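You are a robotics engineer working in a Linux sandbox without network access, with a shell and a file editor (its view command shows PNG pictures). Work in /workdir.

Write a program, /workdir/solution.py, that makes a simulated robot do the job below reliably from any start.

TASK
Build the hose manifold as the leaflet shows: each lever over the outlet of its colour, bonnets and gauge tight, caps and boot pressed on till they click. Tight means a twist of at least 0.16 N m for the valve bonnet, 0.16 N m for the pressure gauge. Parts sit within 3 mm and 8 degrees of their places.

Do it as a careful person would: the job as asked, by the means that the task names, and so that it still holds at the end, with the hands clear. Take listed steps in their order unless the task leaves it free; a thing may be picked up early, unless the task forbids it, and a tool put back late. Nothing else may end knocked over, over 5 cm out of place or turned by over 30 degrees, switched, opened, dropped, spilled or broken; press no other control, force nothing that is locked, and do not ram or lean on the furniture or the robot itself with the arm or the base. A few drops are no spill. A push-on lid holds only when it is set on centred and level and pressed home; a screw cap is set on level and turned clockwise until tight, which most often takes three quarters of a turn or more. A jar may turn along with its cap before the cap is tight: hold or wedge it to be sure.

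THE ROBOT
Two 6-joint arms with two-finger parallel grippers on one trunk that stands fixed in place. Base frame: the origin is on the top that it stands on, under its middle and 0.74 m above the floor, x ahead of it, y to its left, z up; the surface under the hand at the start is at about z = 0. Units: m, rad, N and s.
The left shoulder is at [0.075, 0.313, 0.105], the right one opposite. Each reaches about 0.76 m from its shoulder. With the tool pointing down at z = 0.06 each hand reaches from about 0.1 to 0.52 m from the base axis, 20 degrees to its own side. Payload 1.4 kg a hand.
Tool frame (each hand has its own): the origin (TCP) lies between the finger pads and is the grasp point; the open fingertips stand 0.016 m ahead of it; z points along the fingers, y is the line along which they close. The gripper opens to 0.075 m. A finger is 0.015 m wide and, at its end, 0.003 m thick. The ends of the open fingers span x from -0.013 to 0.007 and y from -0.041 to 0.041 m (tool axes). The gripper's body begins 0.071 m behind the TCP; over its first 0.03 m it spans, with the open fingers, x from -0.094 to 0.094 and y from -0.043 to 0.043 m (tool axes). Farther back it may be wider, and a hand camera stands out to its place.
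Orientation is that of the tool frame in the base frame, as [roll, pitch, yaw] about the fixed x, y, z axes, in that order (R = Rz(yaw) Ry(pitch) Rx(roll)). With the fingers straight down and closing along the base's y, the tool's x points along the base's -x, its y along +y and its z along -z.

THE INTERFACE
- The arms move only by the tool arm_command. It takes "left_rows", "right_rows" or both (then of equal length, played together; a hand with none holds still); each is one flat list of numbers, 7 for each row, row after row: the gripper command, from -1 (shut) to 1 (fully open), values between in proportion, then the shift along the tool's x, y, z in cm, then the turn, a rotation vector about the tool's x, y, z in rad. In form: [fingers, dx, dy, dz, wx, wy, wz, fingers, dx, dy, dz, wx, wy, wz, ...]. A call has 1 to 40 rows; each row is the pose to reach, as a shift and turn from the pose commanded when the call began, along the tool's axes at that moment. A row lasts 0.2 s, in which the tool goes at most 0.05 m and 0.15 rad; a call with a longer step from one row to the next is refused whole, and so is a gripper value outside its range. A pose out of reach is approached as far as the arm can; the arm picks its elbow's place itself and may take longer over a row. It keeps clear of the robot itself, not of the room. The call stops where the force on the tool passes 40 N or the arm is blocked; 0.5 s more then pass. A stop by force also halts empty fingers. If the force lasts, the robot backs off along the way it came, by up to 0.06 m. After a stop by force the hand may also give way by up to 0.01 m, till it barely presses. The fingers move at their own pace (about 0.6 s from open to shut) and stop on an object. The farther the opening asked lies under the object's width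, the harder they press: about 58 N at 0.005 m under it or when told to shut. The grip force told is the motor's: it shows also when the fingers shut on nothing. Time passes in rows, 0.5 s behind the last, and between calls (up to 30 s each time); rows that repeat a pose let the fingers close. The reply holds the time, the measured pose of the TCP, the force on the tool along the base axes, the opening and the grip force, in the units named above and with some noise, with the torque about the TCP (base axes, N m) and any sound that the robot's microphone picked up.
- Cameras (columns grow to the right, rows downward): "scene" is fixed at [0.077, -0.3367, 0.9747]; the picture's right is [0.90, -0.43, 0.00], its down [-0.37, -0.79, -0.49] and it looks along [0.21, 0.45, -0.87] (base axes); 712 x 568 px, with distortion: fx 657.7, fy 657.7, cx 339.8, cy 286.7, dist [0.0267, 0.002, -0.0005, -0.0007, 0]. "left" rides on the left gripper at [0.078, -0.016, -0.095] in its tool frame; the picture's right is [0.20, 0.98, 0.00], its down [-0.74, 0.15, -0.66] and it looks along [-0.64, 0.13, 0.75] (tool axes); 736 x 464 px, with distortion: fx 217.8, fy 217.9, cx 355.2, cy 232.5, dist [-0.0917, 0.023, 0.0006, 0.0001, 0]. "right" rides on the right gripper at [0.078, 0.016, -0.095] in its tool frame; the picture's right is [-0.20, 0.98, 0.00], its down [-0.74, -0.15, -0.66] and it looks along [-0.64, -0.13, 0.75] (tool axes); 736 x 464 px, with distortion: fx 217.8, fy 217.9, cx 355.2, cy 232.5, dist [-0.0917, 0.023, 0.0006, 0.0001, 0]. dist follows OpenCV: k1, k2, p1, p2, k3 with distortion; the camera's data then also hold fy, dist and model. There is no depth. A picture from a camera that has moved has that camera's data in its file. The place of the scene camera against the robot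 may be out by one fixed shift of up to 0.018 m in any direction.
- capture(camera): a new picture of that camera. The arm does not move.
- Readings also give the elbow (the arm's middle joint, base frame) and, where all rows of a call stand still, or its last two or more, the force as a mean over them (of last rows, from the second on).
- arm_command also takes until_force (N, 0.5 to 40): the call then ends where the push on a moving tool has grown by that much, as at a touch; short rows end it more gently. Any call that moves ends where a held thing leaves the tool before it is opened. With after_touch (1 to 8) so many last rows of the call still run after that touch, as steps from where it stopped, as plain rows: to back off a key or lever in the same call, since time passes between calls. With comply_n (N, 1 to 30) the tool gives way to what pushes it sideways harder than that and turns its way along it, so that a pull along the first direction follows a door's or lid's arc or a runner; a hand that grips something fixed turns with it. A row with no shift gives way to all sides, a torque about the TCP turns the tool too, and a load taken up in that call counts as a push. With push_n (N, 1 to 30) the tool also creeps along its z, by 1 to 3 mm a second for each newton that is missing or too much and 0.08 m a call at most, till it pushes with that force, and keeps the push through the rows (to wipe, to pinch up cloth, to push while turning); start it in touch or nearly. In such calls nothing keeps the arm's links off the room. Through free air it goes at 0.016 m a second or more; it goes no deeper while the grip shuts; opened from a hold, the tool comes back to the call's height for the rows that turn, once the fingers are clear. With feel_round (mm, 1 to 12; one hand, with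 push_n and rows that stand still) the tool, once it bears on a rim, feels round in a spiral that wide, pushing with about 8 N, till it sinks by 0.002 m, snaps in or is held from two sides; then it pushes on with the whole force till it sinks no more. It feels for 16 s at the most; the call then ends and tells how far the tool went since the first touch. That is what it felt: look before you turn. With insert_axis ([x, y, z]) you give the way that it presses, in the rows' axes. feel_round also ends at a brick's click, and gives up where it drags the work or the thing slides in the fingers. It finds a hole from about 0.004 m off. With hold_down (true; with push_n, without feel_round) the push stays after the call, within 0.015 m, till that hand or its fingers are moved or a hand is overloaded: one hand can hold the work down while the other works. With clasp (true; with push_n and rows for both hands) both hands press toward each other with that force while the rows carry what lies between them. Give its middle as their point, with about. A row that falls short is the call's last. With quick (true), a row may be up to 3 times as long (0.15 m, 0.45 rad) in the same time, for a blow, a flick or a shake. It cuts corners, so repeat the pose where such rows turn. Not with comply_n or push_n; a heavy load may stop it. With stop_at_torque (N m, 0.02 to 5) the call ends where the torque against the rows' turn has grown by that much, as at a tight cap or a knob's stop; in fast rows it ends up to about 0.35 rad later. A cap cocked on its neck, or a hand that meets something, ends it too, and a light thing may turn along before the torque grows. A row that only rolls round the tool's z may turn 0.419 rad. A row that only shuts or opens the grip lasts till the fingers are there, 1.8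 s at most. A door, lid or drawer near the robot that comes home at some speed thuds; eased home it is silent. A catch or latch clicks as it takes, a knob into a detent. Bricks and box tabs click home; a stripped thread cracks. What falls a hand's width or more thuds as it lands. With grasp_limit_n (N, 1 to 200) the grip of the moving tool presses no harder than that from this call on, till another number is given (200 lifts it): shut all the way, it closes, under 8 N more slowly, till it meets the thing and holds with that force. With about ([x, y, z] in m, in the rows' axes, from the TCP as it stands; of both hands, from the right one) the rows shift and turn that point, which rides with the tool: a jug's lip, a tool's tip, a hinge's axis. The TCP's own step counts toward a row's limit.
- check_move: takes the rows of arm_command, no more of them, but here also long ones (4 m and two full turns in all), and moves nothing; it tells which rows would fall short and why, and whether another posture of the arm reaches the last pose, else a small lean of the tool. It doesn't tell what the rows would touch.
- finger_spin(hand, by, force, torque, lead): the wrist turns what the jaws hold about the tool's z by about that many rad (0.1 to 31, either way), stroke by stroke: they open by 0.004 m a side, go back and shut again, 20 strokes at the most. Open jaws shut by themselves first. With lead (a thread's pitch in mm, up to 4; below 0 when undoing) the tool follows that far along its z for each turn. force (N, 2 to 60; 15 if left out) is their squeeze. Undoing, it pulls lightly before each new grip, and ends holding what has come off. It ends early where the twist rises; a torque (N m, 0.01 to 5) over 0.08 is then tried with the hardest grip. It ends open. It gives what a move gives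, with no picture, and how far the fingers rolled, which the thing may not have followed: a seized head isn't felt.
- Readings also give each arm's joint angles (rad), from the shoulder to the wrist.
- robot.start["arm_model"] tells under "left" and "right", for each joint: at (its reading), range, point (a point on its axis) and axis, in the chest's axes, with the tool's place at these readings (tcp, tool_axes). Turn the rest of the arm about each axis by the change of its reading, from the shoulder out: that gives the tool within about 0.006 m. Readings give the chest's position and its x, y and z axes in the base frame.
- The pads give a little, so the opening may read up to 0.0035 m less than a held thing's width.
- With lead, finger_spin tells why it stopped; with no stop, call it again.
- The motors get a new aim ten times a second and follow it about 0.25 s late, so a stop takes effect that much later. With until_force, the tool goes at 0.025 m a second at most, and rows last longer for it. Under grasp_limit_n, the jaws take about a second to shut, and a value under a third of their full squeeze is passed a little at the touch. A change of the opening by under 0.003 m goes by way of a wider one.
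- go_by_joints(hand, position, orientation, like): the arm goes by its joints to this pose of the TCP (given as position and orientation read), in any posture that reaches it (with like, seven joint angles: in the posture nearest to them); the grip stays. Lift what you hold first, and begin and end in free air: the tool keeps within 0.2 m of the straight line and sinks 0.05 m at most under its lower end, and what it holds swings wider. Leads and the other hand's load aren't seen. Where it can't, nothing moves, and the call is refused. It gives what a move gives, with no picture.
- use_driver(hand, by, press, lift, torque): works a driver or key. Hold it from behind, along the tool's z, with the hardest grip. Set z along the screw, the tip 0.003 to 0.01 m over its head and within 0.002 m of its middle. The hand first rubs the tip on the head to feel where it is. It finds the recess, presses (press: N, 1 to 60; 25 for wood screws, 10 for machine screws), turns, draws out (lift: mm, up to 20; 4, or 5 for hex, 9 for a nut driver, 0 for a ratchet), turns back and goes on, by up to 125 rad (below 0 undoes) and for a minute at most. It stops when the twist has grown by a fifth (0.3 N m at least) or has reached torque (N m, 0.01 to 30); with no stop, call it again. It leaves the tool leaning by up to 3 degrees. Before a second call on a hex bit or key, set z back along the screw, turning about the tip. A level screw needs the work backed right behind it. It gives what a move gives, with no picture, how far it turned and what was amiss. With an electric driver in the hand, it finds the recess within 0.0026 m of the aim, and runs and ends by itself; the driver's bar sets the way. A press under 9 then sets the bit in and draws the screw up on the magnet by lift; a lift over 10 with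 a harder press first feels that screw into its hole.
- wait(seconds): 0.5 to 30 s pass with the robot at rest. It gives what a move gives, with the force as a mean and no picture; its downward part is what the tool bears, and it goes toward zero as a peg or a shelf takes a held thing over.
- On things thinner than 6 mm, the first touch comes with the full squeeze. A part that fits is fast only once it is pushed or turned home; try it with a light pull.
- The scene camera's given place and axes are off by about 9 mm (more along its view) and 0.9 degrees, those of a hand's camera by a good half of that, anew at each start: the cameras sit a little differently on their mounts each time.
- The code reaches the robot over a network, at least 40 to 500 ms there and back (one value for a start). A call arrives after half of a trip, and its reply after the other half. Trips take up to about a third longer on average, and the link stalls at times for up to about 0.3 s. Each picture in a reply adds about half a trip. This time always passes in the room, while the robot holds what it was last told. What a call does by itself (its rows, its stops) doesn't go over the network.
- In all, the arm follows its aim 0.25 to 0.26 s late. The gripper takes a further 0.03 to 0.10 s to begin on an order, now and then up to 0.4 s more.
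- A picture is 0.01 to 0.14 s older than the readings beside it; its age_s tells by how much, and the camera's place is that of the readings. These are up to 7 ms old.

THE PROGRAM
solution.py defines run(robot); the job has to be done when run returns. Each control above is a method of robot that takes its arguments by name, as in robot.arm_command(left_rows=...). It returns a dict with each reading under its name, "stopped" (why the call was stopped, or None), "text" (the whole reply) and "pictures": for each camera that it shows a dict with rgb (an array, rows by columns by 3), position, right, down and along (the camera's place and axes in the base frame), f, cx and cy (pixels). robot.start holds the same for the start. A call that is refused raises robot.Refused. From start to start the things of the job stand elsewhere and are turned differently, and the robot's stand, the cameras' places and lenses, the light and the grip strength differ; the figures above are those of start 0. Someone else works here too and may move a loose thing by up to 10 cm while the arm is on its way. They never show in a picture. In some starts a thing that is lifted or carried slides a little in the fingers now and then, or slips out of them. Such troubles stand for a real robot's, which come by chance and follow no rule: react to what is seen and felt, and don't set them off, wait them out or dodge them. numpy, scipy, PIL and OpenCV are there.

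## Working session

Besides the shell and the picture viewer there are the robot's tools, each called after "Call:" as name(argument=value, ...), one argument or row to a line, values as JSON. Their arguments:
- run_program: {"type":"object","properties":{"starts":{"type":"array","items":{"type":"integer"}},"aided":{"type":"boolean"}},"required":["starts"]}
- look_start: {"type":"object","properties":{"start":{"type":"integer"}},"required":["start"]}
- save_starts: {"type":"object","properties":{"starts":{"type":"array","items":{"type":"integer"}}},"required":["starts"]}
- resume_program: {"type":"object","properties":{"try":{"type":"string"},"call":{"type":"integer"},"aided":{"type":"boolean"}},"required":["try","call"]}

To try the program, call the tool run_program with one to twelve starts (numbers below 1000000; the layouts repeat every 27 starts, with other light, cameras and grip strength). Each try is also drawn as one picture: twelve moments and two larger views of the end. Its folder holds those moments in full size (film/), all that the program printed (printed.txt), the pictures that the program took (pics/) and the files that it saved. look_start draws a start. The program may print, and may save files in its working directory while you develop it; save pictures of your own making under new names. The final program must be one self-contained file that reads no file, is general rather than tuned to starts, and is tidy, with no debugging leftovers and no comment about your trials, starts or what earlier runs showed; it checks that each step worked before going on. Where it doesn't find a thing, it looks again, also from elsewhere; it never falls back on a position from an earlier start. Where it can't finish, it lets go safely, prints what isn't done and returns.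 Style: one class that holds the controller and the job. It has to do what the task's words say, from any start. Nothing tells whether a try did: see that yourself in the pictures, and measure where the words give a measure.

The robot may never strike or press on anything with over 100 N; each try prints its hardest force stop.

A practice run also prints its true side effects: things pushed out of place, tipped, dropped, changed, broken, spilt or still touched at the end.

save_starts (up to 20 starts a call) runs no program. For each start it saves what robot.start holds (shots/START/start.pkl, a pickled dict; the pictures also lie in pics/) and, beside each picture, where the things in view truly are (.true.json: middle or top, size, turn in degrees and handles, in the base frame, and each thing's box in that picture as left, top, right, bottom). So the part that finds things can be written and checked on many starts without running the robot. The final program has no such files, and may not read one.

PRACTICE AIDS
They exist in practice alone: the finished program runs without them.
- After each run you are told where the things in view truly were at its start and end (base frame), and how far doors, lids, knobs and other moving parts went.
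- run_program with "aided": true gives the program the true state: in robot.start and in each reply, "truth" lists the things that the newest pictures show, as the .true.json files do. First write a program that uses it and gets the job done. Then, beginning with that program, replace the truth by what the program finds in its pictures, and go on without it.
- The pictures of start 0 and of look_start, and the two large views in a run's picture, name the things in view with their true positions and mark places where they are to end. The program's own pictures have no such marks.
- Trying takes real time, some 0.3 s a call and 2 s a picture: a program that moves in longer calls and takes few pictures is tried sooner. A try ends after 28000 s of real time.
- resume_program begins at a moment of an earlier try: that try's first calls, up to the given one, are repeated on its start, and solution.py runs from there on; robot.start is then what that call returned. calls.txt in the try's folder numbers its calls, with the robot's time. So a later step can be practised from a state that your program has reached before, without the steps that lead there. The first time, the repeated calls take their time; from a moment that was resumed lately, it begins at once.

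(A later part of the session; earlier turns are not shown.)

```bash
cd /workdir; cat src/d_see.py
```

```text
    # ---------------------------------------------------------------- seeing

    def camera_at(self, arm, q, errors):
        return self.tip(arm, q, errors) @ arm.mount @ nudge(errors[6:12])

    def look(self, arm):
        picture = self.robot.capture(camera=arm.name)["pictures"][arm.name]
        arm.q = self.blend(arm, camera_pose(picture) @ inv(arm.mount), arm.q, 0.004)
        image = cv2.GaussianBlur(np.asarray(picture["rgb"], np.float32), (0, 0), 0.6)
        view = Record(arm=arm, q=arm.q, pose=self.camera_at(arm, arm.q, arm.errors), image=image,
                      focal=np.array([picture["f"], picture["fy"]]), centre=np.array([picture["cx"], picture["cy"]]),
                      distortion=picture["dist"], varied=None)
        shown = np.zeros(image.shape[:2], np.uint8)
        shown[3:350, 3:-3] = 1
        for side in (1, -1):
            finger = [(x, side * (arm.width / 2 + y), z) for x, y, z in FINGER * MM]
            pixels = to_pixels(view, carry(inv(arm.mount @ nudge(arm.errors[6:12])), finger))
            hull = cv2.convexHull(np.round(pixels).astype(np.int32))
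            cv2.fillConvexPoly(shown, hull, 0)
            cv2.polylines(shown, [hull], True, 0, 4 if arm.errors.any() else 16)
        view.open = shown > 0
        if arm.grey is None:
            arm.grey = self.table_colour(view)
        view.colours = colours_of(image, arm.grey)
        return view

    def table_colour(self, view):
        spots = np.stack(np.meshgrid(np.arange(0.15, 0.56, 0.01), np.arange(-0.2, 0.6, 0.01), [0]), -1).reshape(-1, 3)
        spots = spots[carry(inv(view.pose), spots)[:, 2] > 0.1]
        pixels = project(view, spots)
        colours = value_at(view.image, pixels[value_at(view.open, pixels)])
        colours = colours[(colours.max(1) < 245) & (colours.min(1) > 40)]
        return np.median(colours / colours.mean(1, keepdims=True), axis=0)

    def spot(self, view, slack, near=None):
        """The things that a picture shows; slack is how far the camera's height may be off."""
        found = [self.sight(view, thing.kind, thing.frame, slack, search) for thing in self.things for search in (6, 16)
                 if near is not None and norm(thing.middle - near) < 0.01]
        patches = [(kind, main_solid(kind)) for kind in SHAPES] + [("gauge", GAUGE_STEM)]
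        for colour in {main.colour for _, main in patches}:
            mask = ((view.colours == colour) & view.open).astype(np.uint8)
            for contour in cv2.findContours(mask, cv2.RETR_EXTERNAL, cv2.CHAIN_APPROX_NONE)[0]:
                hull = cv2.convexHull(contour)
                if cv2.contourArea(hull) >= 25:
                    found += [self.sight(view, kind, frame, slack) for kind, main in patches if main.colour == colour
                              for frame in self.guesses(view, kind, main, hull, near)]
        kept = []
        for sighting in sorted(filter(None, found), key=lambda s: -s.score):
            if all(norm(sighting.pixel - other.pixel) * sighting.distance / view.focal[0] > 0.014 for other in kept):
                kept.append(sighting)
        return kept

    def guesses(self, view, kind, main, hull, near):
        """The ways in which a thing could rest so that its solid main shows as this patch of colour."""
        moments, eye, is_stem = cv2.moments(hull), view.pose[:3, 3], main is not main_solid(kind)
        pixel = np.array([moments["m10"], moments["m01"]]) / moments["m00"]
        for rest, headings in rests(kind)[is_stem:None if kind in self.unsteady else 1]:
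            middle = carry(rest, middle_of(kind, main))
            place = on_level(view, pixel, middle[2])[0]
            if norm(place - eye) > 0.58 or (near is not None and norm((place - near)[:2]) > 0.15):
                continue
            if "lever" in kind:
                patch = cv2.moments((on_level(view, hull[:, 0], middle[2])[:, :2] / MM).astype(np.float32))
                place = np.array([patch["m10"] / patch["m00"] * MM, patch["m01"] / patch["m00"] * MM, middle[2]])
                headings = np.arctan2(2 * patch["mu11"], patch["mu20"] - patch["mu02"]) / 2 + np.array([0, np.pi])
            ranked = []
            for heading in headings:
                frame = upright(place, heading) @ pose(-middle) @ rest
                if main.colour == WHITE and frame[:3, 2] @ unit(eye - place) < 0.2:
                    continue
                shape = placed([Record(**{**vars(main), "edges": "T" if main.colour == WHITE else "TB"})], frame)
                model = cv2.convexHull(project(view, edges_of(shape, eye, 0.005)[0]).astype(np.float32))
                common, area = cv2.intersectConvexConvex(model, hull.astype(np.float32))[0], cv2.contourArea(model)
                overlap = common / (area + moments["m00"] - common)
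                if overlap < 0.2 and "lever" not in kind:
                    break
                if overlap > 0.5:
                    ranked.append((edge_score(view, SHAPES[kind], frame) if is_stem else overlap, frame))
            yield from (frame for _, frame in sorted(ranked, key=lambda r: -r[0])[:2])

    def sight(self, view, kind, frame, slack, search=0):
        """Fits one thing near frame; None if it isn't there. For a thing that is expected within
        search pixels, a clear outline is enough."""
        solids = lying_shape(kind, frame)
        turns = 0.2 if abs(frame[2, 2]) < 0.95 or not solids[0].round else 0
        frame, edges = fit(view, solids, frame, [0.01, 0.01, slack, 3 * slack, 3 * slack, turns], search or 3,
                           pivot=middle_of(kind))
        if kind == "plug" and turns and edges > 0.35:  # only its stem tells which way it lies
            frame = max(frame, frame @ END_FOR_END, key=lambda way: edge_score(view, PLUG_STEM, way))
            edges *= edge_score(view, PLUG_STEM, frame) > 0.4
        colour, shown = colour_match(view, solids, frame) if edges > 0.35 else (0, 0)
        if search and edges > 0.45:
            colour = max(colour, 0.7)
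        if colour < 0.35 or shown < 0.7:
            return None
        middle = carry(frame, middle_of(kind))
        return Record(kind=kind, view=view, frame=frame, pixel=project(view, middle), jacobian=None,
                      score=edges * min(colour + 0.2, 1), distance=norm(middle - view.pose[:3, 3]))

    def resting_frame(self, sighting, table=0.0):
        """Where a sighted thing rests, given that it rests on the table at that height."""
        kind, frame = sighting.kind, sighting.frame
        rest = min((rest for rest, _ in rests(kind)), key=lambda r: abs(r[2, 2] - frame[2, 2]))
        middle = carry(rest, middle_of(kind))
        heading = bearing((frame @ inv(rest))[:3, 0])
        return upright(on_level(sighting.view, sighting.pixel, middle[2] + table)[0], heading) @ pose(-middle) @ rest

    def gather(self, sightings, gate):
        """Groups sightings into things."""
        things = []
        for sighting in sorted(sightings, key=lambda s: s.distance / s.score):
            frame = self.resting_frame(sighting)
            middle = carry(frame, middle_of(sighting.kind))
            same = [t for t in things if t.kind == sighting.kind and abs(t.middle[2] - middle[2]) < 1e-3
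                    and all(s.view is not sighting.view for s in t.sightings)]
            thing = min(same, key=lambda t: norm(t.middle - middle), default=None)
            if thing and norm(thing.middle - middle) < gate * (sighting.distance / 0.3) ** 1.5:
                thing.sightings.append(sighting)
            else:
                things.append(Record(kind=sighting.kind, frame=frame, middle=middle, sightings=[sighting]))
        return things

    def fingertip_pixels(self, views):
        """Where the tips of the open fingers show; they are what stays dark in all pictures."""
        light = np.percentile([view.image.mean(2) for view in views], 70, axis=0).astype(np.float32)
        arm, tips = views[0].arm, []
        for x, y in np.round(to_pixels(views[0], carry(inv(arm.mount), OPEN_TIPS))).astype(int):
            patch = cv2.resize(light[y - 28:y + 36, x - 28:x + 28], None, fx=4, fy=4, interpolation=cv2.INTER_CUBIC)
            dark = patch < (np.percentile(patch, 5) + np.median(patch[:100])) / 2
            labels = cv2.connectedComponents(dark.astype(np.uint8))[1]
            rows, columns = np.nonzero(labels == np.bincount(labels[-1], labels[-1] > 0).argmax())
            tips.append([(columns[rows < rows.min() + 10].mean() - 1.5) / 4 + x - 28, rows.min() / 4 - 0.5 + y - 28])
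        return np.array(tips)

    def measures(self, view, points):
        """Where points, given in the camera's frame, show in the picture, and how far off they are."""
        return np.c_[to_pixels(view, points), norm(points, axis=1)]

    def calibrate(self, marks, tolerance, rounds=3):
        """Finds the errors of the joints and camera mounts that make all sightings and touches agree."""
        marks = [mark for mark in marks if len(mark.sightings) > 1]
        size, changes = 2 * (ERRORS + len(marks)), 1e-5 * np.eye(ERRORS)
        for _ in range(rounds):
            normal, pull = np.eye(size) * 10, np.zeros(size)

            def add(columns, jacobian, miss, weight):
                normal[np.ix_(columns, columns)] += jacobian.T * weight @ jacobian
                pull[columns] += jacobian.T * weight @ miss

            for index, mark in enumerate(marks):
                for s in mark.sightings:
                    expected = self.measures(s.view, carry(inv(s.view.pose), mark.middle[None]))[0]
                    if s.jacobian is None:
                        points = [carry(v, mark.middle) for v in self.varied(s.view)]
                        points += [carry(inv(s.view.pose), mark.middle + 1e-5 * e) for e in np.eye(3)[:2]]
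                        s.jacobian = (self.measures(s.view, np.array(points)) - expected).T / 1e-5
                    columns = np.r_[np.arange(ERRORS) + ERRORS * (s.view.arm is self.right),
                                    2 * (ERRORS + index) + np.arange(2)]
                    noise = np.r_[[np.hypot(0.6, 0.12 / s.distance)] * 2, 0.1 * s.distance ** 2 if s.distance < 0.21 else 1]
                    miss = np.r_[s.pixel, s.distance] - expected
                    add(columns, s.jacobian, miss, (s.score / noise) ** 2 / (1 + (norm(miss / noise) / tolerance) ** 2))
            for index, arm in enumerate(self.arms):
                view, columns = next(v for v in self.shots if v.arm is arm), np.arange(ERRORS) + ERRORS * index
                tips = [to_pixels(view, carry(inv(arm.mount @ nudge(arm.errors[6:12] + 1e-5 * e)), OPEN_TIPS)).ravel()
                        for e in np.eye(7)[:, 1:]]
                add(columns[6:12], (np.array(tips[1:]) - tips[0]).T / 1e-5, arm.tip_pixels.ravel() - tips[0], 3.0)
                add(columns, np.diag(1 / ERROR_SIZES), -arm.errors / ERROR_SIZES, 1.0)
                for touch in arm.touches:
                    height = self.tip_height(arm, touch.q)
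                    if touch.slope is None:
                        touch.slope = np.array([[self.tip_height(arm, touch.q, arm.errors + e) - height for e in changes]]) / 1e-5
                    add(columns, touch.slope, np.array([-height]), 1 / (0.0005 ** 2 + (height / 6) ** 2))
            step = np.linalg.solve(normal, pull)
            for index, arm in enumerate(self.arms):
                arm.errors = arm.errors + step[ERRORS * index:ERRORS * (index + 1)]
            for mark, shift in zip(marks, step[2 * ERRORS:].reshape(-1, 2)):
                mark.middle, mark.frame = mark.middle + [*shift, 0], moved(mark.frame, [*shift, 0])
            for view in self.shots:
                view.pose = self.camera_at(view.arm, view.q, view.arm.errors)

    def varied(self, view):
        """The base frame as the camera sees it, with each error of the arm changed a little."""
        if view.varied is None or view.varied[0] is not view.pose:
            view.varied = view.pose, [inv(self.camera_at(view.arm, view.q, view.arm.errors + 1e-5 * e)) for e in np.eye(ERRORS)]
        return view.varied[1]

    def map_table(self, views):
        """Calibrates the arms from these pictures and lists the things in them, the surest first."""
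        self.shots += views
        sightings = [s for view in views for s in self.spot(view, 0.012) if s.score > 0.45]
        for gate, tolerance, distance in ((0.03, 12, 0.36), (0.02, 5, 0.45), (0.01, 2.5, 0.6)):
            self.calibrate(self.gather([s for s in sightings if s.distance < distance], gate), tolerance)
        sightings = [s for view in views for s in self.spot(view, 0.002) if s.score > 0.4]
        things = self.gather(sightings, 0.006)
        self.calibrate(things, 1.5)
        for thing in things:
            thing.support = sum(s.score ** 2 for s in thing.sightings)
        return things

    def lies_free(self, sighting):
        """Whether this can be a loose thing, rather than a piece of the manifold or a drawing on the leaflet."""
        eye, fixtures = sighting.view.pose[:3, 3], self.fixtures()
        middle = carry(self.resting_frame(sighting), middle_of(sighting.kind))[None]
        return (sighting.kind not in ("seat", "port") and cast(fixtures, eye, middle - eye)[0][0] > 1
                and clearance(fixtures, middle)[0] > 0)

    def update_map(self, view, near=None):
        """Enters what a new picture shows lying about; returns those things."""
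        shown = []
        for sighting in self.spot(view, 0.004, near):
            if sighting.score < 0.4 or not self.lies_free(sighting):
                continue
            frame = self.resting_frame(sighting)
            middle = carry(frame, middle_of(sighting.kind))
            same = [t for t in self.things if t.kind == sighting.kind and norm(t.middle - middle) < 0.02
                    and abs(t.frame[2, 2] - frame[2, 2]) < 0.1 and all(t is not other for other in shown)]
            thing = max(same, key=lambda t: t.support, default=None)
            if thing is None:
                thing = self.enter_thing(sighting.kind, frame, 0)
            if all(sighting.distance / sighting.score < s.distance / s.score for s in thing.sightings):
                thing.frame = moved(frame, thing.middle - middle)
            thing.sightings.append(sighting)
            thing.support += sighting.score ** 2
            shown.append(thing)
        view.image = view.colours = view.open = None
        self.shots.append(view)
        for tolerance in (5, 1.5):
            self.calibrate(self.marks, tolerance, rounds=1)
        return shown

    def enter_thing(self, kind, frame, support):
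        thing = Record(kind=kind, frame=frame, middle=carry(frame, middle_of(kind)), sightings=[], support=support)
        self.things.append(thing)
        self.marks.append(thing)
        return thing
```

```bash
cd /workdir; sed -n 1,440p src/e_job.py
```

```text
    # ---------------------------------------------------------------- the survey

    def tour(self, arm, aside=0):
        """Takes pictures of the arm's side of the table, from lookouts that are turned aside by some degrees."""
        for index, (heading, reach, height, tilt, roll) in enumerate(LOOKOUTS[arm.name]):
            heading = rad(heading + arm.side * aside)
            goal = hand_pose(arm.base + polar(heading, reach) + UP * height, heading, rad(tilt), rad(roll + aside))
            if index:
                self.follow(arm, self.joint_path(arm, self.swing(arm, self.tip(arm), goal)))
            else:
                self.fly(arm, goal, WIDEST)
            yield self.look(arm)

    def survey(self):
        """Calibrates the arms, and finds the manifold and the parts."""
        self.park(self.left)
        self.park(self.right)
        views = []
        for arm in (self.right, self.left):
            views += self.tour(arm)
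            arm.tip_pixels = self.fingertip_pixels([view for view in views if view.arm is arm])
        self.marks = self.map_table(views)
        self.find_body(views)
        self.find_leaflet(views)
        for thing in self.marks:
            thing.support = sum(s.score ** 2 for s in thing.sightings if self.lies_free(s))
        for thing in sorted(self.marks, key=lambda t: -t.support):
            if thing.support > 0.45 and all(norm((thing.middle - other.middle)[:2]) > 0.022 for other in self.things):
                self.things.append(thing)
        for view in views:
            view.image = view.colours = view.open = None
        self.say("errors", *[a.errors[k:k + 6] for a in self.arms for k in (0, 6)]) #D
        self.say("body", self.body[:3, 3], np.degrees(bearing(self.body[:3, 0])), [v.name for v in self.valves]) #D
        self.say("things", " | ".join(k + " " + " ".join("%.1f%s" % (t.support, "L" * int(t.frame[2, 2] < .9)) for t in self.things if t.kind == k) for k in SHAPES)) #D

    def find_body(self, views):
        """Finds the manifold from its seats and port, and reads the colours of its outlets."""
        places = np.array([(0, PITCH, 0), (0, 0, 0), (0, -PITCH, 0), PORT])
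        kinds = ("seat", "seat", "seat", "port")

        def matches(body):
            return [(place, t) for place, kind in zip(places, kinds) for t in self.marks
                    if t.kind == kind and norm((carry(body, place) - t.middle)[:2]) < 0.007]

        marks = [t for t in self.marks if t.kind in kinds]
        bodies = [upright(one.middle * [1, 1, 0], bearing(other.middle - one.middle) - bearing(places[j] - places[i]))
                  @ pose(-places[i]) for one, other in permutations(marks, 2) for i, j in permutations(range(4), 2)
                  if (one.kind, other.kind) == (kinds[i], kinds[j])]
        found = max(map(matches, bodies), key=lambda pairs: sum(t.support ** 0.5 for _, t in pairs), default=[])
        if len(found) < 3:
            raise Trouble("the manifold is not in sight")
        model, seen = np.array([p for p, _ in found]), np.array([t.middle * [1, 1, 0] for _, t in found])
        one, other = model - model.mean(0), seen - seen.mean(0)
        self.body = upright(seen.mean(0), np.arctan2(np.cross(one, other)[:, 2].sum(), (one * other).sum())) @ pose(-model.mean(0))
        band = np.array([(x, 22 * np.sin(a), 30 + 22 * np.cos(a)) for x in (-49, -45, -41) for a in (-0.6, 0, 0.6)]) * MM
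        names, votes = ("green", "yellow", "blue"), np.zeros((3, 3))
        for view, (index, place) in product(views, enumerate(places[:3])):
            points = carry(self.body, place + band)
            if unit(carry(inv(view.pose), points))[:, 2].min() > 0.55:
                pixels = project(view, points)
                colours = value_at(view.colours, pixels)[value_at(view.open, pixels)]
                votes[index] += [(colours == colour).sum() for colour in (GREEN, BRASS, BLUE)]
        self.say("votes", votes.tolist()) #D
        order = max(permutations(range(3)), key=lambda order: votes[range(3), order].sum())
        *self.valves, self.port = (Record(name=name, frame=self.body @ pose(place), solids=SHAPES[kind], done=[],
                                          heading=0.0)
                                   for name, place, kind in zip([*(names[i] for i in order), "port"], places, kinds))

    def find_leaflet(self, views):
        """Finds the foot of the leaflet behind the manifold, which shows as a straight step from grey to white."""
        ahead, aside = self.body[0, 3] + np.arange(0.08, 0.3, 0.002), self.body[1, 3] + np.arange(-0.45, 0.45, 0.005)
        spots = np.stack(np.meshgrid(ahead, aside, [0], indexing="ij"), -1).reshape(-1, 3)
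        total = count = 0
        for view in views:
            pixels, eye = project(view, spots), view.pose[:3, 3]
            shows = value_at(view.open, pixels) & (unit(carry(inv(view.pose), spots))[:, 2] > 0.45)
            shows = (shows & (cast(self.fixtures(), eye, spots - eye)[0] > 1)).reshape(len(ahead), -1)
            light = np.log(value_at(view.image, pixels).mean(1) + 1).reshape(len(ahead), -1)
            both = shows[6:] & shows[:-6]
            total, count = total + both * np.clip(light[6:] - light[:-6], -0.25, 0.25), count + both
        width = round(2 * LEAFLET[0].half[1] / 0.005)
        steps = cv2.blur(total / np.maximum(count, 1), (width, 3), borderType=cv2.BORDER_CONSTANT)
        row, column = np.unravel_index(steps.argmax(), steps.shape)
        self.say("leaflet", np.array([ahead[row + 3], aside[column]]), "%.2f" % steps.max()) #D
        self.leaflet = placed(LEAFLET, pose((ahead[row + 3], aside[column], 0)))

    def fixtures(self):
        stations = [s for station in (*self.valves, self.port) for s in placed(station.solids, station.frame)]
        return placed(BODY, self.body) + stations + self.leaflet

    def obstacles(self, arm, near, but=None, reach=0.17):
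        """The solids round a place that an arm has to keep clear of. What seems to lie in the thing but is that thing."""
        things = [placed(SHAPES[thing.kind], thing.frame) for thing in without(self.things, but) if thing.support > 0.45]
        solids = [s for thing in things if not but or clearance(thing, but.middle[None])[0] > 0.007 for s in thing]
        solids += self.fixtures() + ROBOT + placed(ARM_BASE, pose(without(self.arms, arm)[0].base))
        return [s for s in solids if norm((s.frame[:3, 3] - near)[:2]) < reach + norm(s.half)]

    def obstacles_round(self, station):
        foot = station.frame[:3, 3]
        return [s for s in self.obstacles(self.left, foot) if norm((s.frame[:3, 3] - foot)[:2]) > 0.03]

    # ---------------------------------------------------------------- planning

    def room_for(self, arm, hand, opening, obstacles, rise=0.012):
        """How much room the hand has in a pose. It counts as little when the arm is nearly stretched or the wrist is
        near its stop, since the hand then steers badly.

        It is below zero if the hand can't get there, or can't rise from there."""
        finger = FINGER_POINTS + [0, opening / 2, 0]
        local = np.vstack([finger, finger * [1, -1, 1], WEB_POINTS, PALM_POINTS])
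        points = carry(hand, local)
        room = min(clearance(obstacles, points).min(), points[local[:, 2] < -0.05, 2].min() + 0.004)
        outward = (hand[:3, 3] - arm.base) * [1, 1, 0]
        for back in np.arange(0, norm(outward) - SWING_REACH[1], 0.05):
            room = min(room, clearance(self.leaflet, points + UP * 0.1 - unit(outward) * back).min())
        q = self.joints_for(arm, hand) if room > 0 else None
        q = None if q is None else self.joints_for(arm, moved(hand, UP * rise), q)
        return -1 if q is None else min(room, 0.035 * (q[2] - ELBOW_STRAIGHT) ** 2, 0.1 * (arm.limits[1, 3] - q[3]))

    def room_by_robot(self, arm, hand):
        """How far the hand can stray from a pose near one of the arms' bases before the robot would meet itself."""
        if all(norm((hand[:3, 3] - a.base)[:2]) > 0.19 and norm(((hand @ arm.mount)[:3, 3] - a.base)[:2]) > 0.11 for a in self.arms):
            return 1.0
        try:
            path = self.route(arm, hand)
            path = path[::-(len(path) // 18 + 1)][::-1]
            rooms = [-1] * len(path)
            for room, stray in ((-1, 0.003), (0.003, 0.009)):
                for angle, height in product(rad([45, 135, 225, 315]), (0.018, -stray / 2)):
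                    path += self.joint_path(arm, [moved(hand, polar(angle, stray) + UP * height)])
                    rooms.append(room)
            answer = self.robot.check_move(**self.rows_for(arm, path))["text"]
        except (Trouble, self.robot.Refused):
            return -1
        short = re.search(r"fall short: row (\d+)", answer)
        self.say("      check", len(path), answer[:90]) #D
        return rooms[int(short[1]) - 1] if short else 0.009

    def opening_for(self, kind):
        return min(PARTS[kind].width + 0.022, WIDEST)

    def holding(self, in_hand, foot, heading):
        """The hand's pose that holds a thing upright with its foot there."""
        return upright(foot, heading) @ inv(in_hand)

    def mounting_room(self, kind, in_hand, station, heading):
        part, obstacles = PARTS[kind], self.obstacles_round(station)
        low = max(part.home, 0.075 - part.grip)
        hands = [self.holding(in_hand, station.frame[:3, 3] + UP * low, heading - twist)
                 for twist in {0, FIRST_TWIST * bool(part.turns)}]
        return min(self.room_for(self.left, hand, self.opening_for(kind), obstacles, top_of(station.solids) + 0.007 - low)
                   for hand in hands)

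    def mounting_heading(self, kind, in_hand, station):
        """Which way a part, held like this, should point as it is mounted, and the hand's room then."""
        inward = bearing(self.left.base - station.frame[:3, 3]) + FIRST_TWIST / 2 * bool(PARTS[kind].turns)
        ways = []
        for heading in [station.heading] if "lever" in kind else inward + rad([0, 12, -12, 24, -24, 36, -36]):
            ways.append((heading, self.mounting_room(kind, in_hand, station, heading)))
            if ways[-1][1] > AMPLE_ROOM:
                break
        return max(ways, key=lambda way: way[1])

    def lever_heading(self, kind, valve):
        """The way nearest to its outlet in which a lever can be set on."""
        outlet, inward = bearing(-self.body[:3, 0]), bearing(self.left.base - valve.frame[:3, 3])
        in_hand = inv(hand_pose(UP * 0.003, np.pi, rad(28)))
        for room, heading in product((AMPLE_ROOM, LEAST_ROOM), outlet + np.sign(wrap(inward - outlet)) * rad(np.arange(0, 66, 8))):
            if abs(wrap(heading - inward)) < rad(62) and self.mounting_room(kind, in_hand, valve, heading) > room:
                return heading
        raise DeadEnd(f"the {valve.name} valve is out of reach")

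    def grasps(self, thing):
        """The ways of gripping a thing. Each costs the more, the more awkward it is and the more it is like one
        that was tried there in vain."""
        kind, lean, inverted = thing.kind, thing.frame[:3, 2], thing.kind in self.inverted
        for arm in self.arms:
            outward, reach = bearing(thing.middle - arm.base), norm((thing.middle - arm.base)[:2])
            if reach > 0.78 or arm.side * outward < rad(-125) or on_edge(kind, thing.frame):
                continue
            tried = [g for g in self.tried if g.arm is arm and norm(g.thing.middle - thing.middle) < 0.03]
            if "lever" in kind:
                heading = bearing(thing.frame[:3, 0])
                ways = [(heading + np.pi, 0, 0)] + [(heading + flip + rad(skew), rad(skew), 0.055)
                                                   for flip in (0, np.pi) for skew in range(-48, 49, 12)]
            elif abs(lean[2]) < 0.95:
                ways = [(bearing(lean) + flip, 0, 0) for flip in (0, np.pi)]
            else:
                ways = [(outward + rad(offset), 0, 0) for offset in range(-105, 106, 15)]
            lowest = -50 if lean[2] < 0.95 else -32 if inverted else -20 if reach < 0.17 else 7
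            for (yaw, skew, along), tilt in product(ways, range(lowest, 70 if reach > 0.5 else 53, 3)):
                grasp = Record(thing=thing, arm=arm, yaw=yaw, tilt=rad(tilt), skew=skew, along=along,
                               opening=min(self.opening_for(kind) + 0.03 * abs(skew), WIDEST))
                in_hand = tilt + np.degrees(np.arctan2(lean @ polar(yaw), lean[2]))
                grasp.direct = arm is self.left and not along and 0 <= in_hand <= 31 and not inverted
                grasp.turns_over = arm is self.left and not along and tilt < -27 and inverted
                best_tilt = -32 if grasp.turns_over else PARTS[kind].tilt
                grasp.cost = (abs((in_hand if grasp.direct else tilt) - best_tilt) + 0.4 * abs(np.degrees(skew))
                              + RELAY_COST * (inverted and not grasp.turns_over)
                              + 0.12 * abs(np.degrees(wrap(yaw - outward))) + RELAY_COST * (not grasp.direct) + 15 * (reach < 0.17)
                              + sum(12 for g in tried if abs(wrap(g.yaw - yaw)) < rad(20) and abs(g.tilt - rad(tilt)) < rad(7)))
                yield grasp

    def grasp_poses(self, grasp, frame):
        """The hand's pose for a grasp of a thing at frame, and that thing's pose in the shut hand."""
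        kind, height = grasp.thing.kind, PARTS[grasp.thing.kind].grip
        above = (height == 0) * 0.009 * abs(np.sin(grasp.tilt)) - 0.005 * norm(frame[:2, 2])
        beyond = polar(grasp.yaw, (0.004 if height else 0.008) * np.sin(grasp.tilt) * (abs(frame[2, 2]) > 0.95))
        hand = hand_pose(carry(frame, (grasp.along, 0, height)) + UP * above + beyond, grasp.yaw, grasp.tilt)
        if "lever" in kind:
            heading = grasp.yaw + np.round((bearing(frame[:3, 0]) - grasp.yaw) / np.pi) * np.pi
            return hand, inv(hand) @ upright(carry(frame, (grasp.along, 0, 0)), heading) @ pose((-grasp.along, 0, 0))
        across = unit(np.cross(-hand[:3, 1], frame[:3, 2]))
        return hand, inv(hand) @ pose(frame[:3, 3], np.c_[across, np.cross(frame[:3, 2], across), frame[:3, 2]])

    def plan(self, things, station):
        """The best grasp by which one of the things can be mounted, or put down in a better place."""
        obstacles = {(id(t), arm.name): self.obstacles(arm, t.middle, but=t) for t, arm in product(things, self.arms)}
        best, headings = None, {}
        for grasp in sorted((grasp for thing in things for grasp in self.grasps(thing)), key=lambda grasp: grasp.cost):
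            if best and grasp.cost > best.cost:
                break
            arm, thing, (hand, in_hand) = grasp.arm, grasp.thing, self.grasp_poses(grasp, grasp.thing.frame)
            room = self.room_for(arm, hand, grasp.opening, obstacles[id(thing), arm.name])
            if room < 0.001:
                continue
            key = id(thing), grasp.tilt
            if grasp.direct and key not in headings:
                headings[key] = self.mounting_heading(thing.kind, in_hand, station)
            if grasp.direct and headings[key][1] > LEAST_ROOM:
                heading, cost = headings[key][0], grasp.cost + 4000 * max(AMPLE_ROOM - headings[key][1], 0)
            else:
                heading, cost = None, grasp.cost + 2 * RELAY_COST * grasp.direct
                hands = [stance @ inv(in_hand) for stance in stances(thing.kind, thing.frame)]
                over_table = max(palm_height(h) if h[2, 2] < max(hand[2, 2] + 0.01, -0.66) else -1 for h in hands)
                if over_table < 0:
                    continue
                room = min(room, over_table + 0.004)
            if not best or cost + tightness(room) < best.cost:
                room = min(room, self.room_by_robot(arm, hand))
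            if room >= 0.001 and (not best or cost + tightness(room) < best.cost):
                best = Record(**{**vars(grasp), "cost": cost + tightness(room), "room": room, "heading": heading})
        return best

    def free_place(self, arm):
        """The pose in which to put the held thing down, so that the left hand can take it well; else as it lay."""
        kind, in_hand = arm.held.kind, arm.held.frame
        spots = np.array([(x, y, 0.0) for x in np.arange(0.1, 0.5, 0.02) for y in np.arange(-0.14, 0.7, 0.02)])
        free = clearance(self.obstacles(arm, spots.mean(0), reach=1), spots)
        reach, own = (norm(spots - a.base, axis=1) for a in (self.left, arm))
        costs = 600 * np.maximum(0.075 - free, 0) + 60 * abs(reach - 0.33) + 150 * np.maximum(own - 0.38, 0)
        costs += 1000 * np.maximum(0.23 - np.minimum(reach, own), 0)
        facing, inverted = (self.left if "lever" in kind else arm).base, kind in self.inverted
        ways = [stance for stance in stances(kind, arm.held.lay) if palm_height(stance @ inv(in_hand)) > -0.006]
        places = [(costs[i] + 0.1 * abs(abs(offset) - 90 * inverted) + 30 * (stance[2, 2] < 0.95),
                   upright(spots[i], bearing(facing - spots[i]) + rad(offset)) @ stance)
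                  for i in np.argsort(costs)[:60] for offset in range(-180, 180, 15) for stance in ways]
        for _, frame in sorted(places, key=lambda place: place[0]):
            spot, hand = frame[:3, 3], moved(frame, UP * 0.006) @ inv(in_hand)
            obstacles, points = self.obstacles(arm, spot), edges_of(placed(SHAPES[kind], frame), spot + UP, 0.01)[0]
            if (clearance(obstacles, points).min() > 0.012 and self.room_for(arm, hand, self.opening_for(kind), obstacles) > 0.004
                    and self.room_by_robot(arm, hand) > 0.004):
                if frame[2, 2] > 0.95 and not inverted:
                    return frame
                again = self.plan([Record(kind=kind, frame=frame, middle=carry(frame, middle_of(kind)))], self.station)
                if again and again.arm is self.left and again.room > 0.004 and again.turns_over == inverted:
                    return frame
        return arm.held.lay

    # ---------------------------------------------------------------- taking and putting down

    def wanted(self, kind):
        """How many parts of the kind in work are still to be mounted."""
        return 1 if self.station is self.port or "lever" in kind else sum(kind not in v.done for v in self.valves)

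    def fetch(self, kind, station):
        """Gets a part into the left hand, held so that it can be mounted; returns which way it should point then."""
        asides = [9, 18]
        for attempt in range(14):
            things = sorted((t for t in self.things if t.kind == kind), key=lambda t: -t.support)[:self.wanted(kind)]
            if "lever" in kind and kind in self.unsteady and things:
                self.tell_side(things[0])
            grasp = self.plan(things, station)
            awkward = grasp and attempt < 4 and (grasp.room < 0.0025 or grasp.tilt > rad(35) and not PARTS[kind].grip)
            nearest = sorted(product(things, self.arms), key=lambda pair: norm(pair[0].middle - pair[1].base))
            if (grasp is None or awkward) and any(self.drag(*pair) for pair in nearest):
                continue
            if grasp is None and not asides:
                raise DeadEnd(f"no {kind} is within reach")
            if grasp is None:
                self.search(kind, asides.pop(0))
            elif self.pick(grasp):
                if grasp.heading is not None:
                    return grasp.heading
                (self.turn_over if grasp.turns_over else self.put_down)(grasp.arm)
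        raise Trouble(f"the {kind} could not be picked up")

    def tell_side(self, thing):
        """Finds out which way up a lever lies, by looking across it from both sides. Against the far edge of its
        handle, the mouth of its hole lies 2 mm higher if it is upside down."""
        arm, obstacles, rises = self.left, self.obstacles(self.left, thing.middle), []
        self.inverted.discard(thing.kind)
        for side in () if on_edge(thing.kind, thing.frame) else (1, -1):
            hands = (hand_pose(carry(thing.frame, (0.035, 0, 0.05)), bearing(side * thing.frame[:3, 1]) + rad(skew), rad(tilt))
                     for tilt in (30, 20) for skew in (0, 15, -15, 30, -30))
            hand = next((hand for hand in hands if self.room_for(arm, hand, WIDEST, obstacles) > 0.005
                         and self.room_by_robot(arm, hand) > 0.004), None)
            if hand is None:
                continue
            self.fly(arm, hand, WIDEST)
            view = self.look(arm)
            sighting = self.sight(view, thing.kind, thing.frame, 0.004, 25)
            self.say("   side view", bool(sighting)) #D
            if sighting:
                edge = solid((23, 0.1), 14.1, 14.3, PLAIN, at=(60.3, side * 8.3, 0), edges="T")
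                by_edge, clear = fit(view, [edge], sighting.frame, [0.002, 0.002, 0, 0, 0, 0.05], 2, pivot=middle_of(thing.kind))
                by_hole, shown = fit(view, [LEVER_HOLE], by_edge, [0.002, 0.002, 0, 0, 0, 0], 3)
                ray = carry(inv(by_edge), view.pose[:3, 3]) - UP * LEVER_HOLE.high
                if clear > 0.88 and shown > 0.3:
                    rises.append(-(inv(by_edge) @ by_hole)[1, 3] * ray[2] / ray[1])
                self.say("   STEP", np.array(rises), "%.2f %.2f" % (clear, shown)) #D
                self.truth("lever") #D
        if rises:
            self.unsteady.remove(thing.kind)
            if np.mean(rises) > 0:
                self.inverted.add(thing.kind)

    def search(self, kind, aside):
        """Looks over the table again, from other places, till a thing of a kind is well seen."""
        self.say("search", kind) #D
        self.things = [t for t in self.things if t.kind != kind]
        self.unsteady.add(kind)
        for arm in sorted(self.arms, key=lambda arm: arm.parked):
            for view in self.tour(arm, aside):
                if any(t.kind == kind and t.support > 1.2 for t in self.update_map(view)):
                    return

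    def viewpoints(self, arm, thing, hand, opening):
        """Poses from which to look at a thing that the hand is bound for; the first is over the hand's pose there."""
        hover, lean = moved(hand, UP * 0.085), hand[:3, 2] * [1, 1, 0]
        back = moved(hover, -0.06 * lean)
        if norm(lean) > 0.42 and self.room_for(arm, back, opening, self.obstacles(arm, back[:3, 3], but=thing)) > 0.005:
            yield back
        yield hover
        earlier = [self.tip(arm, s.view.q) for s in sorted(thing.sightings, key=lambda s: s.distance / s.score) if s.view.arm is arm]
        yield from [place for place in earlier if place[2, 3] > 0.13 and norm((place - hover)[:3, 3]) > 0.04][:1]
        outward, reach = bearing(thing.middle - arm.base), norm((thing.middle - arm.base)[:2])
        yield hand_pose(arm.base + polar(outward, np.clip(reach - 0.04, 0.18, 0.54)) + UP * TRAVEL_HEIGHT, outward, rad(8), rad(60))

    def find_below(self, arm, thing, hand, opening):
        """Brings the hand over its pose at a thing; whether the thing is seen to lie there still."""
        planned, axis, known = thing.frame, 0 if "lever" in thing.kind else 2, len(self.marks)
        for place in self.viewpoints(arm, thing, hand, opening):
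            self.fly(arm, place, opening)
            seen = self.sees(self.look(arm), thing)
            if seen or any(t.kind == thing.kind and t.support > 0.45 for t in self.marks[known:]):
                break
            self.say("   not seen") #D
        if not seen:
            self.say("   gone") #D
            self.things = without(self.things, thing)
            return False
        thing.frame = self.resting_frame(thing.sightings[-1])
        thing.middle = carry(thing.frame, middle_of(thing.kind))
        self.say("   look1", (thing.frame - planned)[:3, 3], "%.2f" % thing.sightings[-1].score) #D
        if norm((thing.frame - planned)[:3, 3]) > 0.012 or thing.frame[:3, axis] @ planned[:3, axis] < np.cos(rad(12)):
            return False
        if norm((place - hand)[:2, 3]) > 0.05:
            self.fly(arm, moved(hand, UP * 0.085))
        elif norm((place - hand)[:2, 3]) > 0.001:
            self.glide(arm, moved(hand, UP * 0.085), rest=0)
        return True

    def drag_way(self, thing, arm):
        """Hand poses that draw a far, flat thing nearer, or roll a lever off its edge; None if there are none.

        A corner of the fingertips bears on the thing's middle, where it hooks into any hole. For a far thing the hand
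        lies on its side, which lets it reach farther."""
        outward, reach = bearing(thing.middle - arm.base), norm(thing.middle - arm.base)
        rim = edges_of(placed(SHAPES[thing.kind], thing.frame), thing.middle + UP, 0.01)[0]
        if rim[:, 2].max() < 0.03 and 0.55 < reach < 0.8:
            shifts = [polar(outward + rad(aside), -length) for aside in range(-60, 61, 20) for length in (0.05, 0.09)]
            gap, tilts, rolls = 0.012, np.arange(40, 65, 4), (78, -78, 90, -90)
        elif on_edge(thing.kind, thing.frame):
            shifts = [side * 0.025 * thing.frame[:3, 2] for side in (1, -1)]
            gap, tilts, rolls = 0, np.arange(10, 41, 6), (0, 30, -30, 60, -60)
        else:
            return None
        obstacles, top = self.obstacles(arm, thing.middle, but=thing), thing.middle * [1, 1, 0] + UP * (rim[:, 2].max() + 0.002)

        def hands(shift, tilt, roll):
            hand = hand_pose(top, outward, tilt, roll)
            hand = hand @ pose((np.clip(0.06 * hand[2, 0], -0.007, 0.007), 0, 0))
            return [moved(hand, shift * share) for share in np.linspace(0, 1, 4)]

        def merit(way):
            (shift, tilt, roll), room = way, min(self.room_for(arm, hand, 0, obstacles) for hand in hands(*way))
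            gain = 0.2 - shift @ polar(outward) - 0.01 * tilt - 0.08 * (abs(roll) > rad(85))
            return min(room, 0.006) + 0.05 * gain if room > 0.002 else -1

        shifts = [shift for shift in shifts if all(clearance(obstacles, rim + shift * share).min() > gap for share in (0.5, 1))]
        ways = sorted(((merit(way), hands(*way)) for way in product(shifts, rad(tilts), rad(rolls))), key=lambda way: -way[0])
        return next((way for merit, way in ways if merit > 0 and min(self.room_by_robot(arm, hand) for hand in way[::3]) > 0), None)

    def drag(self, thing, arm):
        """Moves a thing with the shut fingertips on its top; False if that can't be tried."""
        way = self.drag_way(thing, arm)
        if way is None:
            return False
        shift, planned = (way[-1] - way[0])[:3, 3], thing.middle
        self.say("drag", thing.kind, arm.name, thing.middle, shift, way[0][:3, 2]) #D
        if self.find_below(arm, thing, way[0], 0.04):
            start = moved(way[0], thing.middle - planned + 0.004 * way[0][:3, 2] * [1, 1, 0] - self.dip_drift(arm, 0.008))
            self.glide(arm, start, opening=0, rest=2)
            self.steer(arm, start[:3, 3], 0.002, height_tolerance=0.003, tries=3)
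            self.touch_down(arm)
            self.say("   on top", self.tip(arm)[:3, 3] - thing.middle * [1, 1, 0]) #D
            self.truth(thing.kind.split()[-1]) #D
            top, count = self.tip(arm), round(norm(shift) / 0.004)
            path = self.joint_path(arm, [moved(top, shift * (i + 1) / count) for i in range(count)])
            self.follow(arm, [q - 10 * self.jacobian(arm, q)[2] / STIFFNESS for q in [arm.q] * 2 + path])
            self.say("   dragged to", (self.tip(arm) - top)[:3, 3], self.reply[arm.name + "_wrist_force"]) #D
            if self.tip_height(arm) > 0.5 * main_solid(thing.kind).high - 0.002:
                self.things = without(self.things, thing)
                self.enter_thing(thing.kind, moved(thing.frame, (self.tip(arm) - top)[:3, 3] * [1, 1, 0]), 10)
            self.rest(arm)
            self.glide(arm, moved(self.tip(arm), UP * 0.05))
        return True

    def pick(self, grasp):
        """Picks a thing up; False if it isn't where it was."""
        arm, thing, part = grasp.arm, grasp.thing, PARTS[grasp.thing.kind]
        self.say("pick", thing.kind, arm.name, thing.middle, "yaw %.0f tilt %.0f skew %.0f" % tuple(np.degrees([wrap(grasp.yaw - bearing(thing.middle - arm.base)), grasp.tilt, grasp.skew])), "room %.0f" % (1000 * grasp.room), "direct" if grasp.heading is not None else "relay") #D
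        self.tried.append(grasp)
        for _ in range(2):
            planned = thing.frame
            if not self.find_below(arm, thing, self.grasp_poses(grasp, planned)[0], grasp.opening):
                return False
            frame = thing.frame
```

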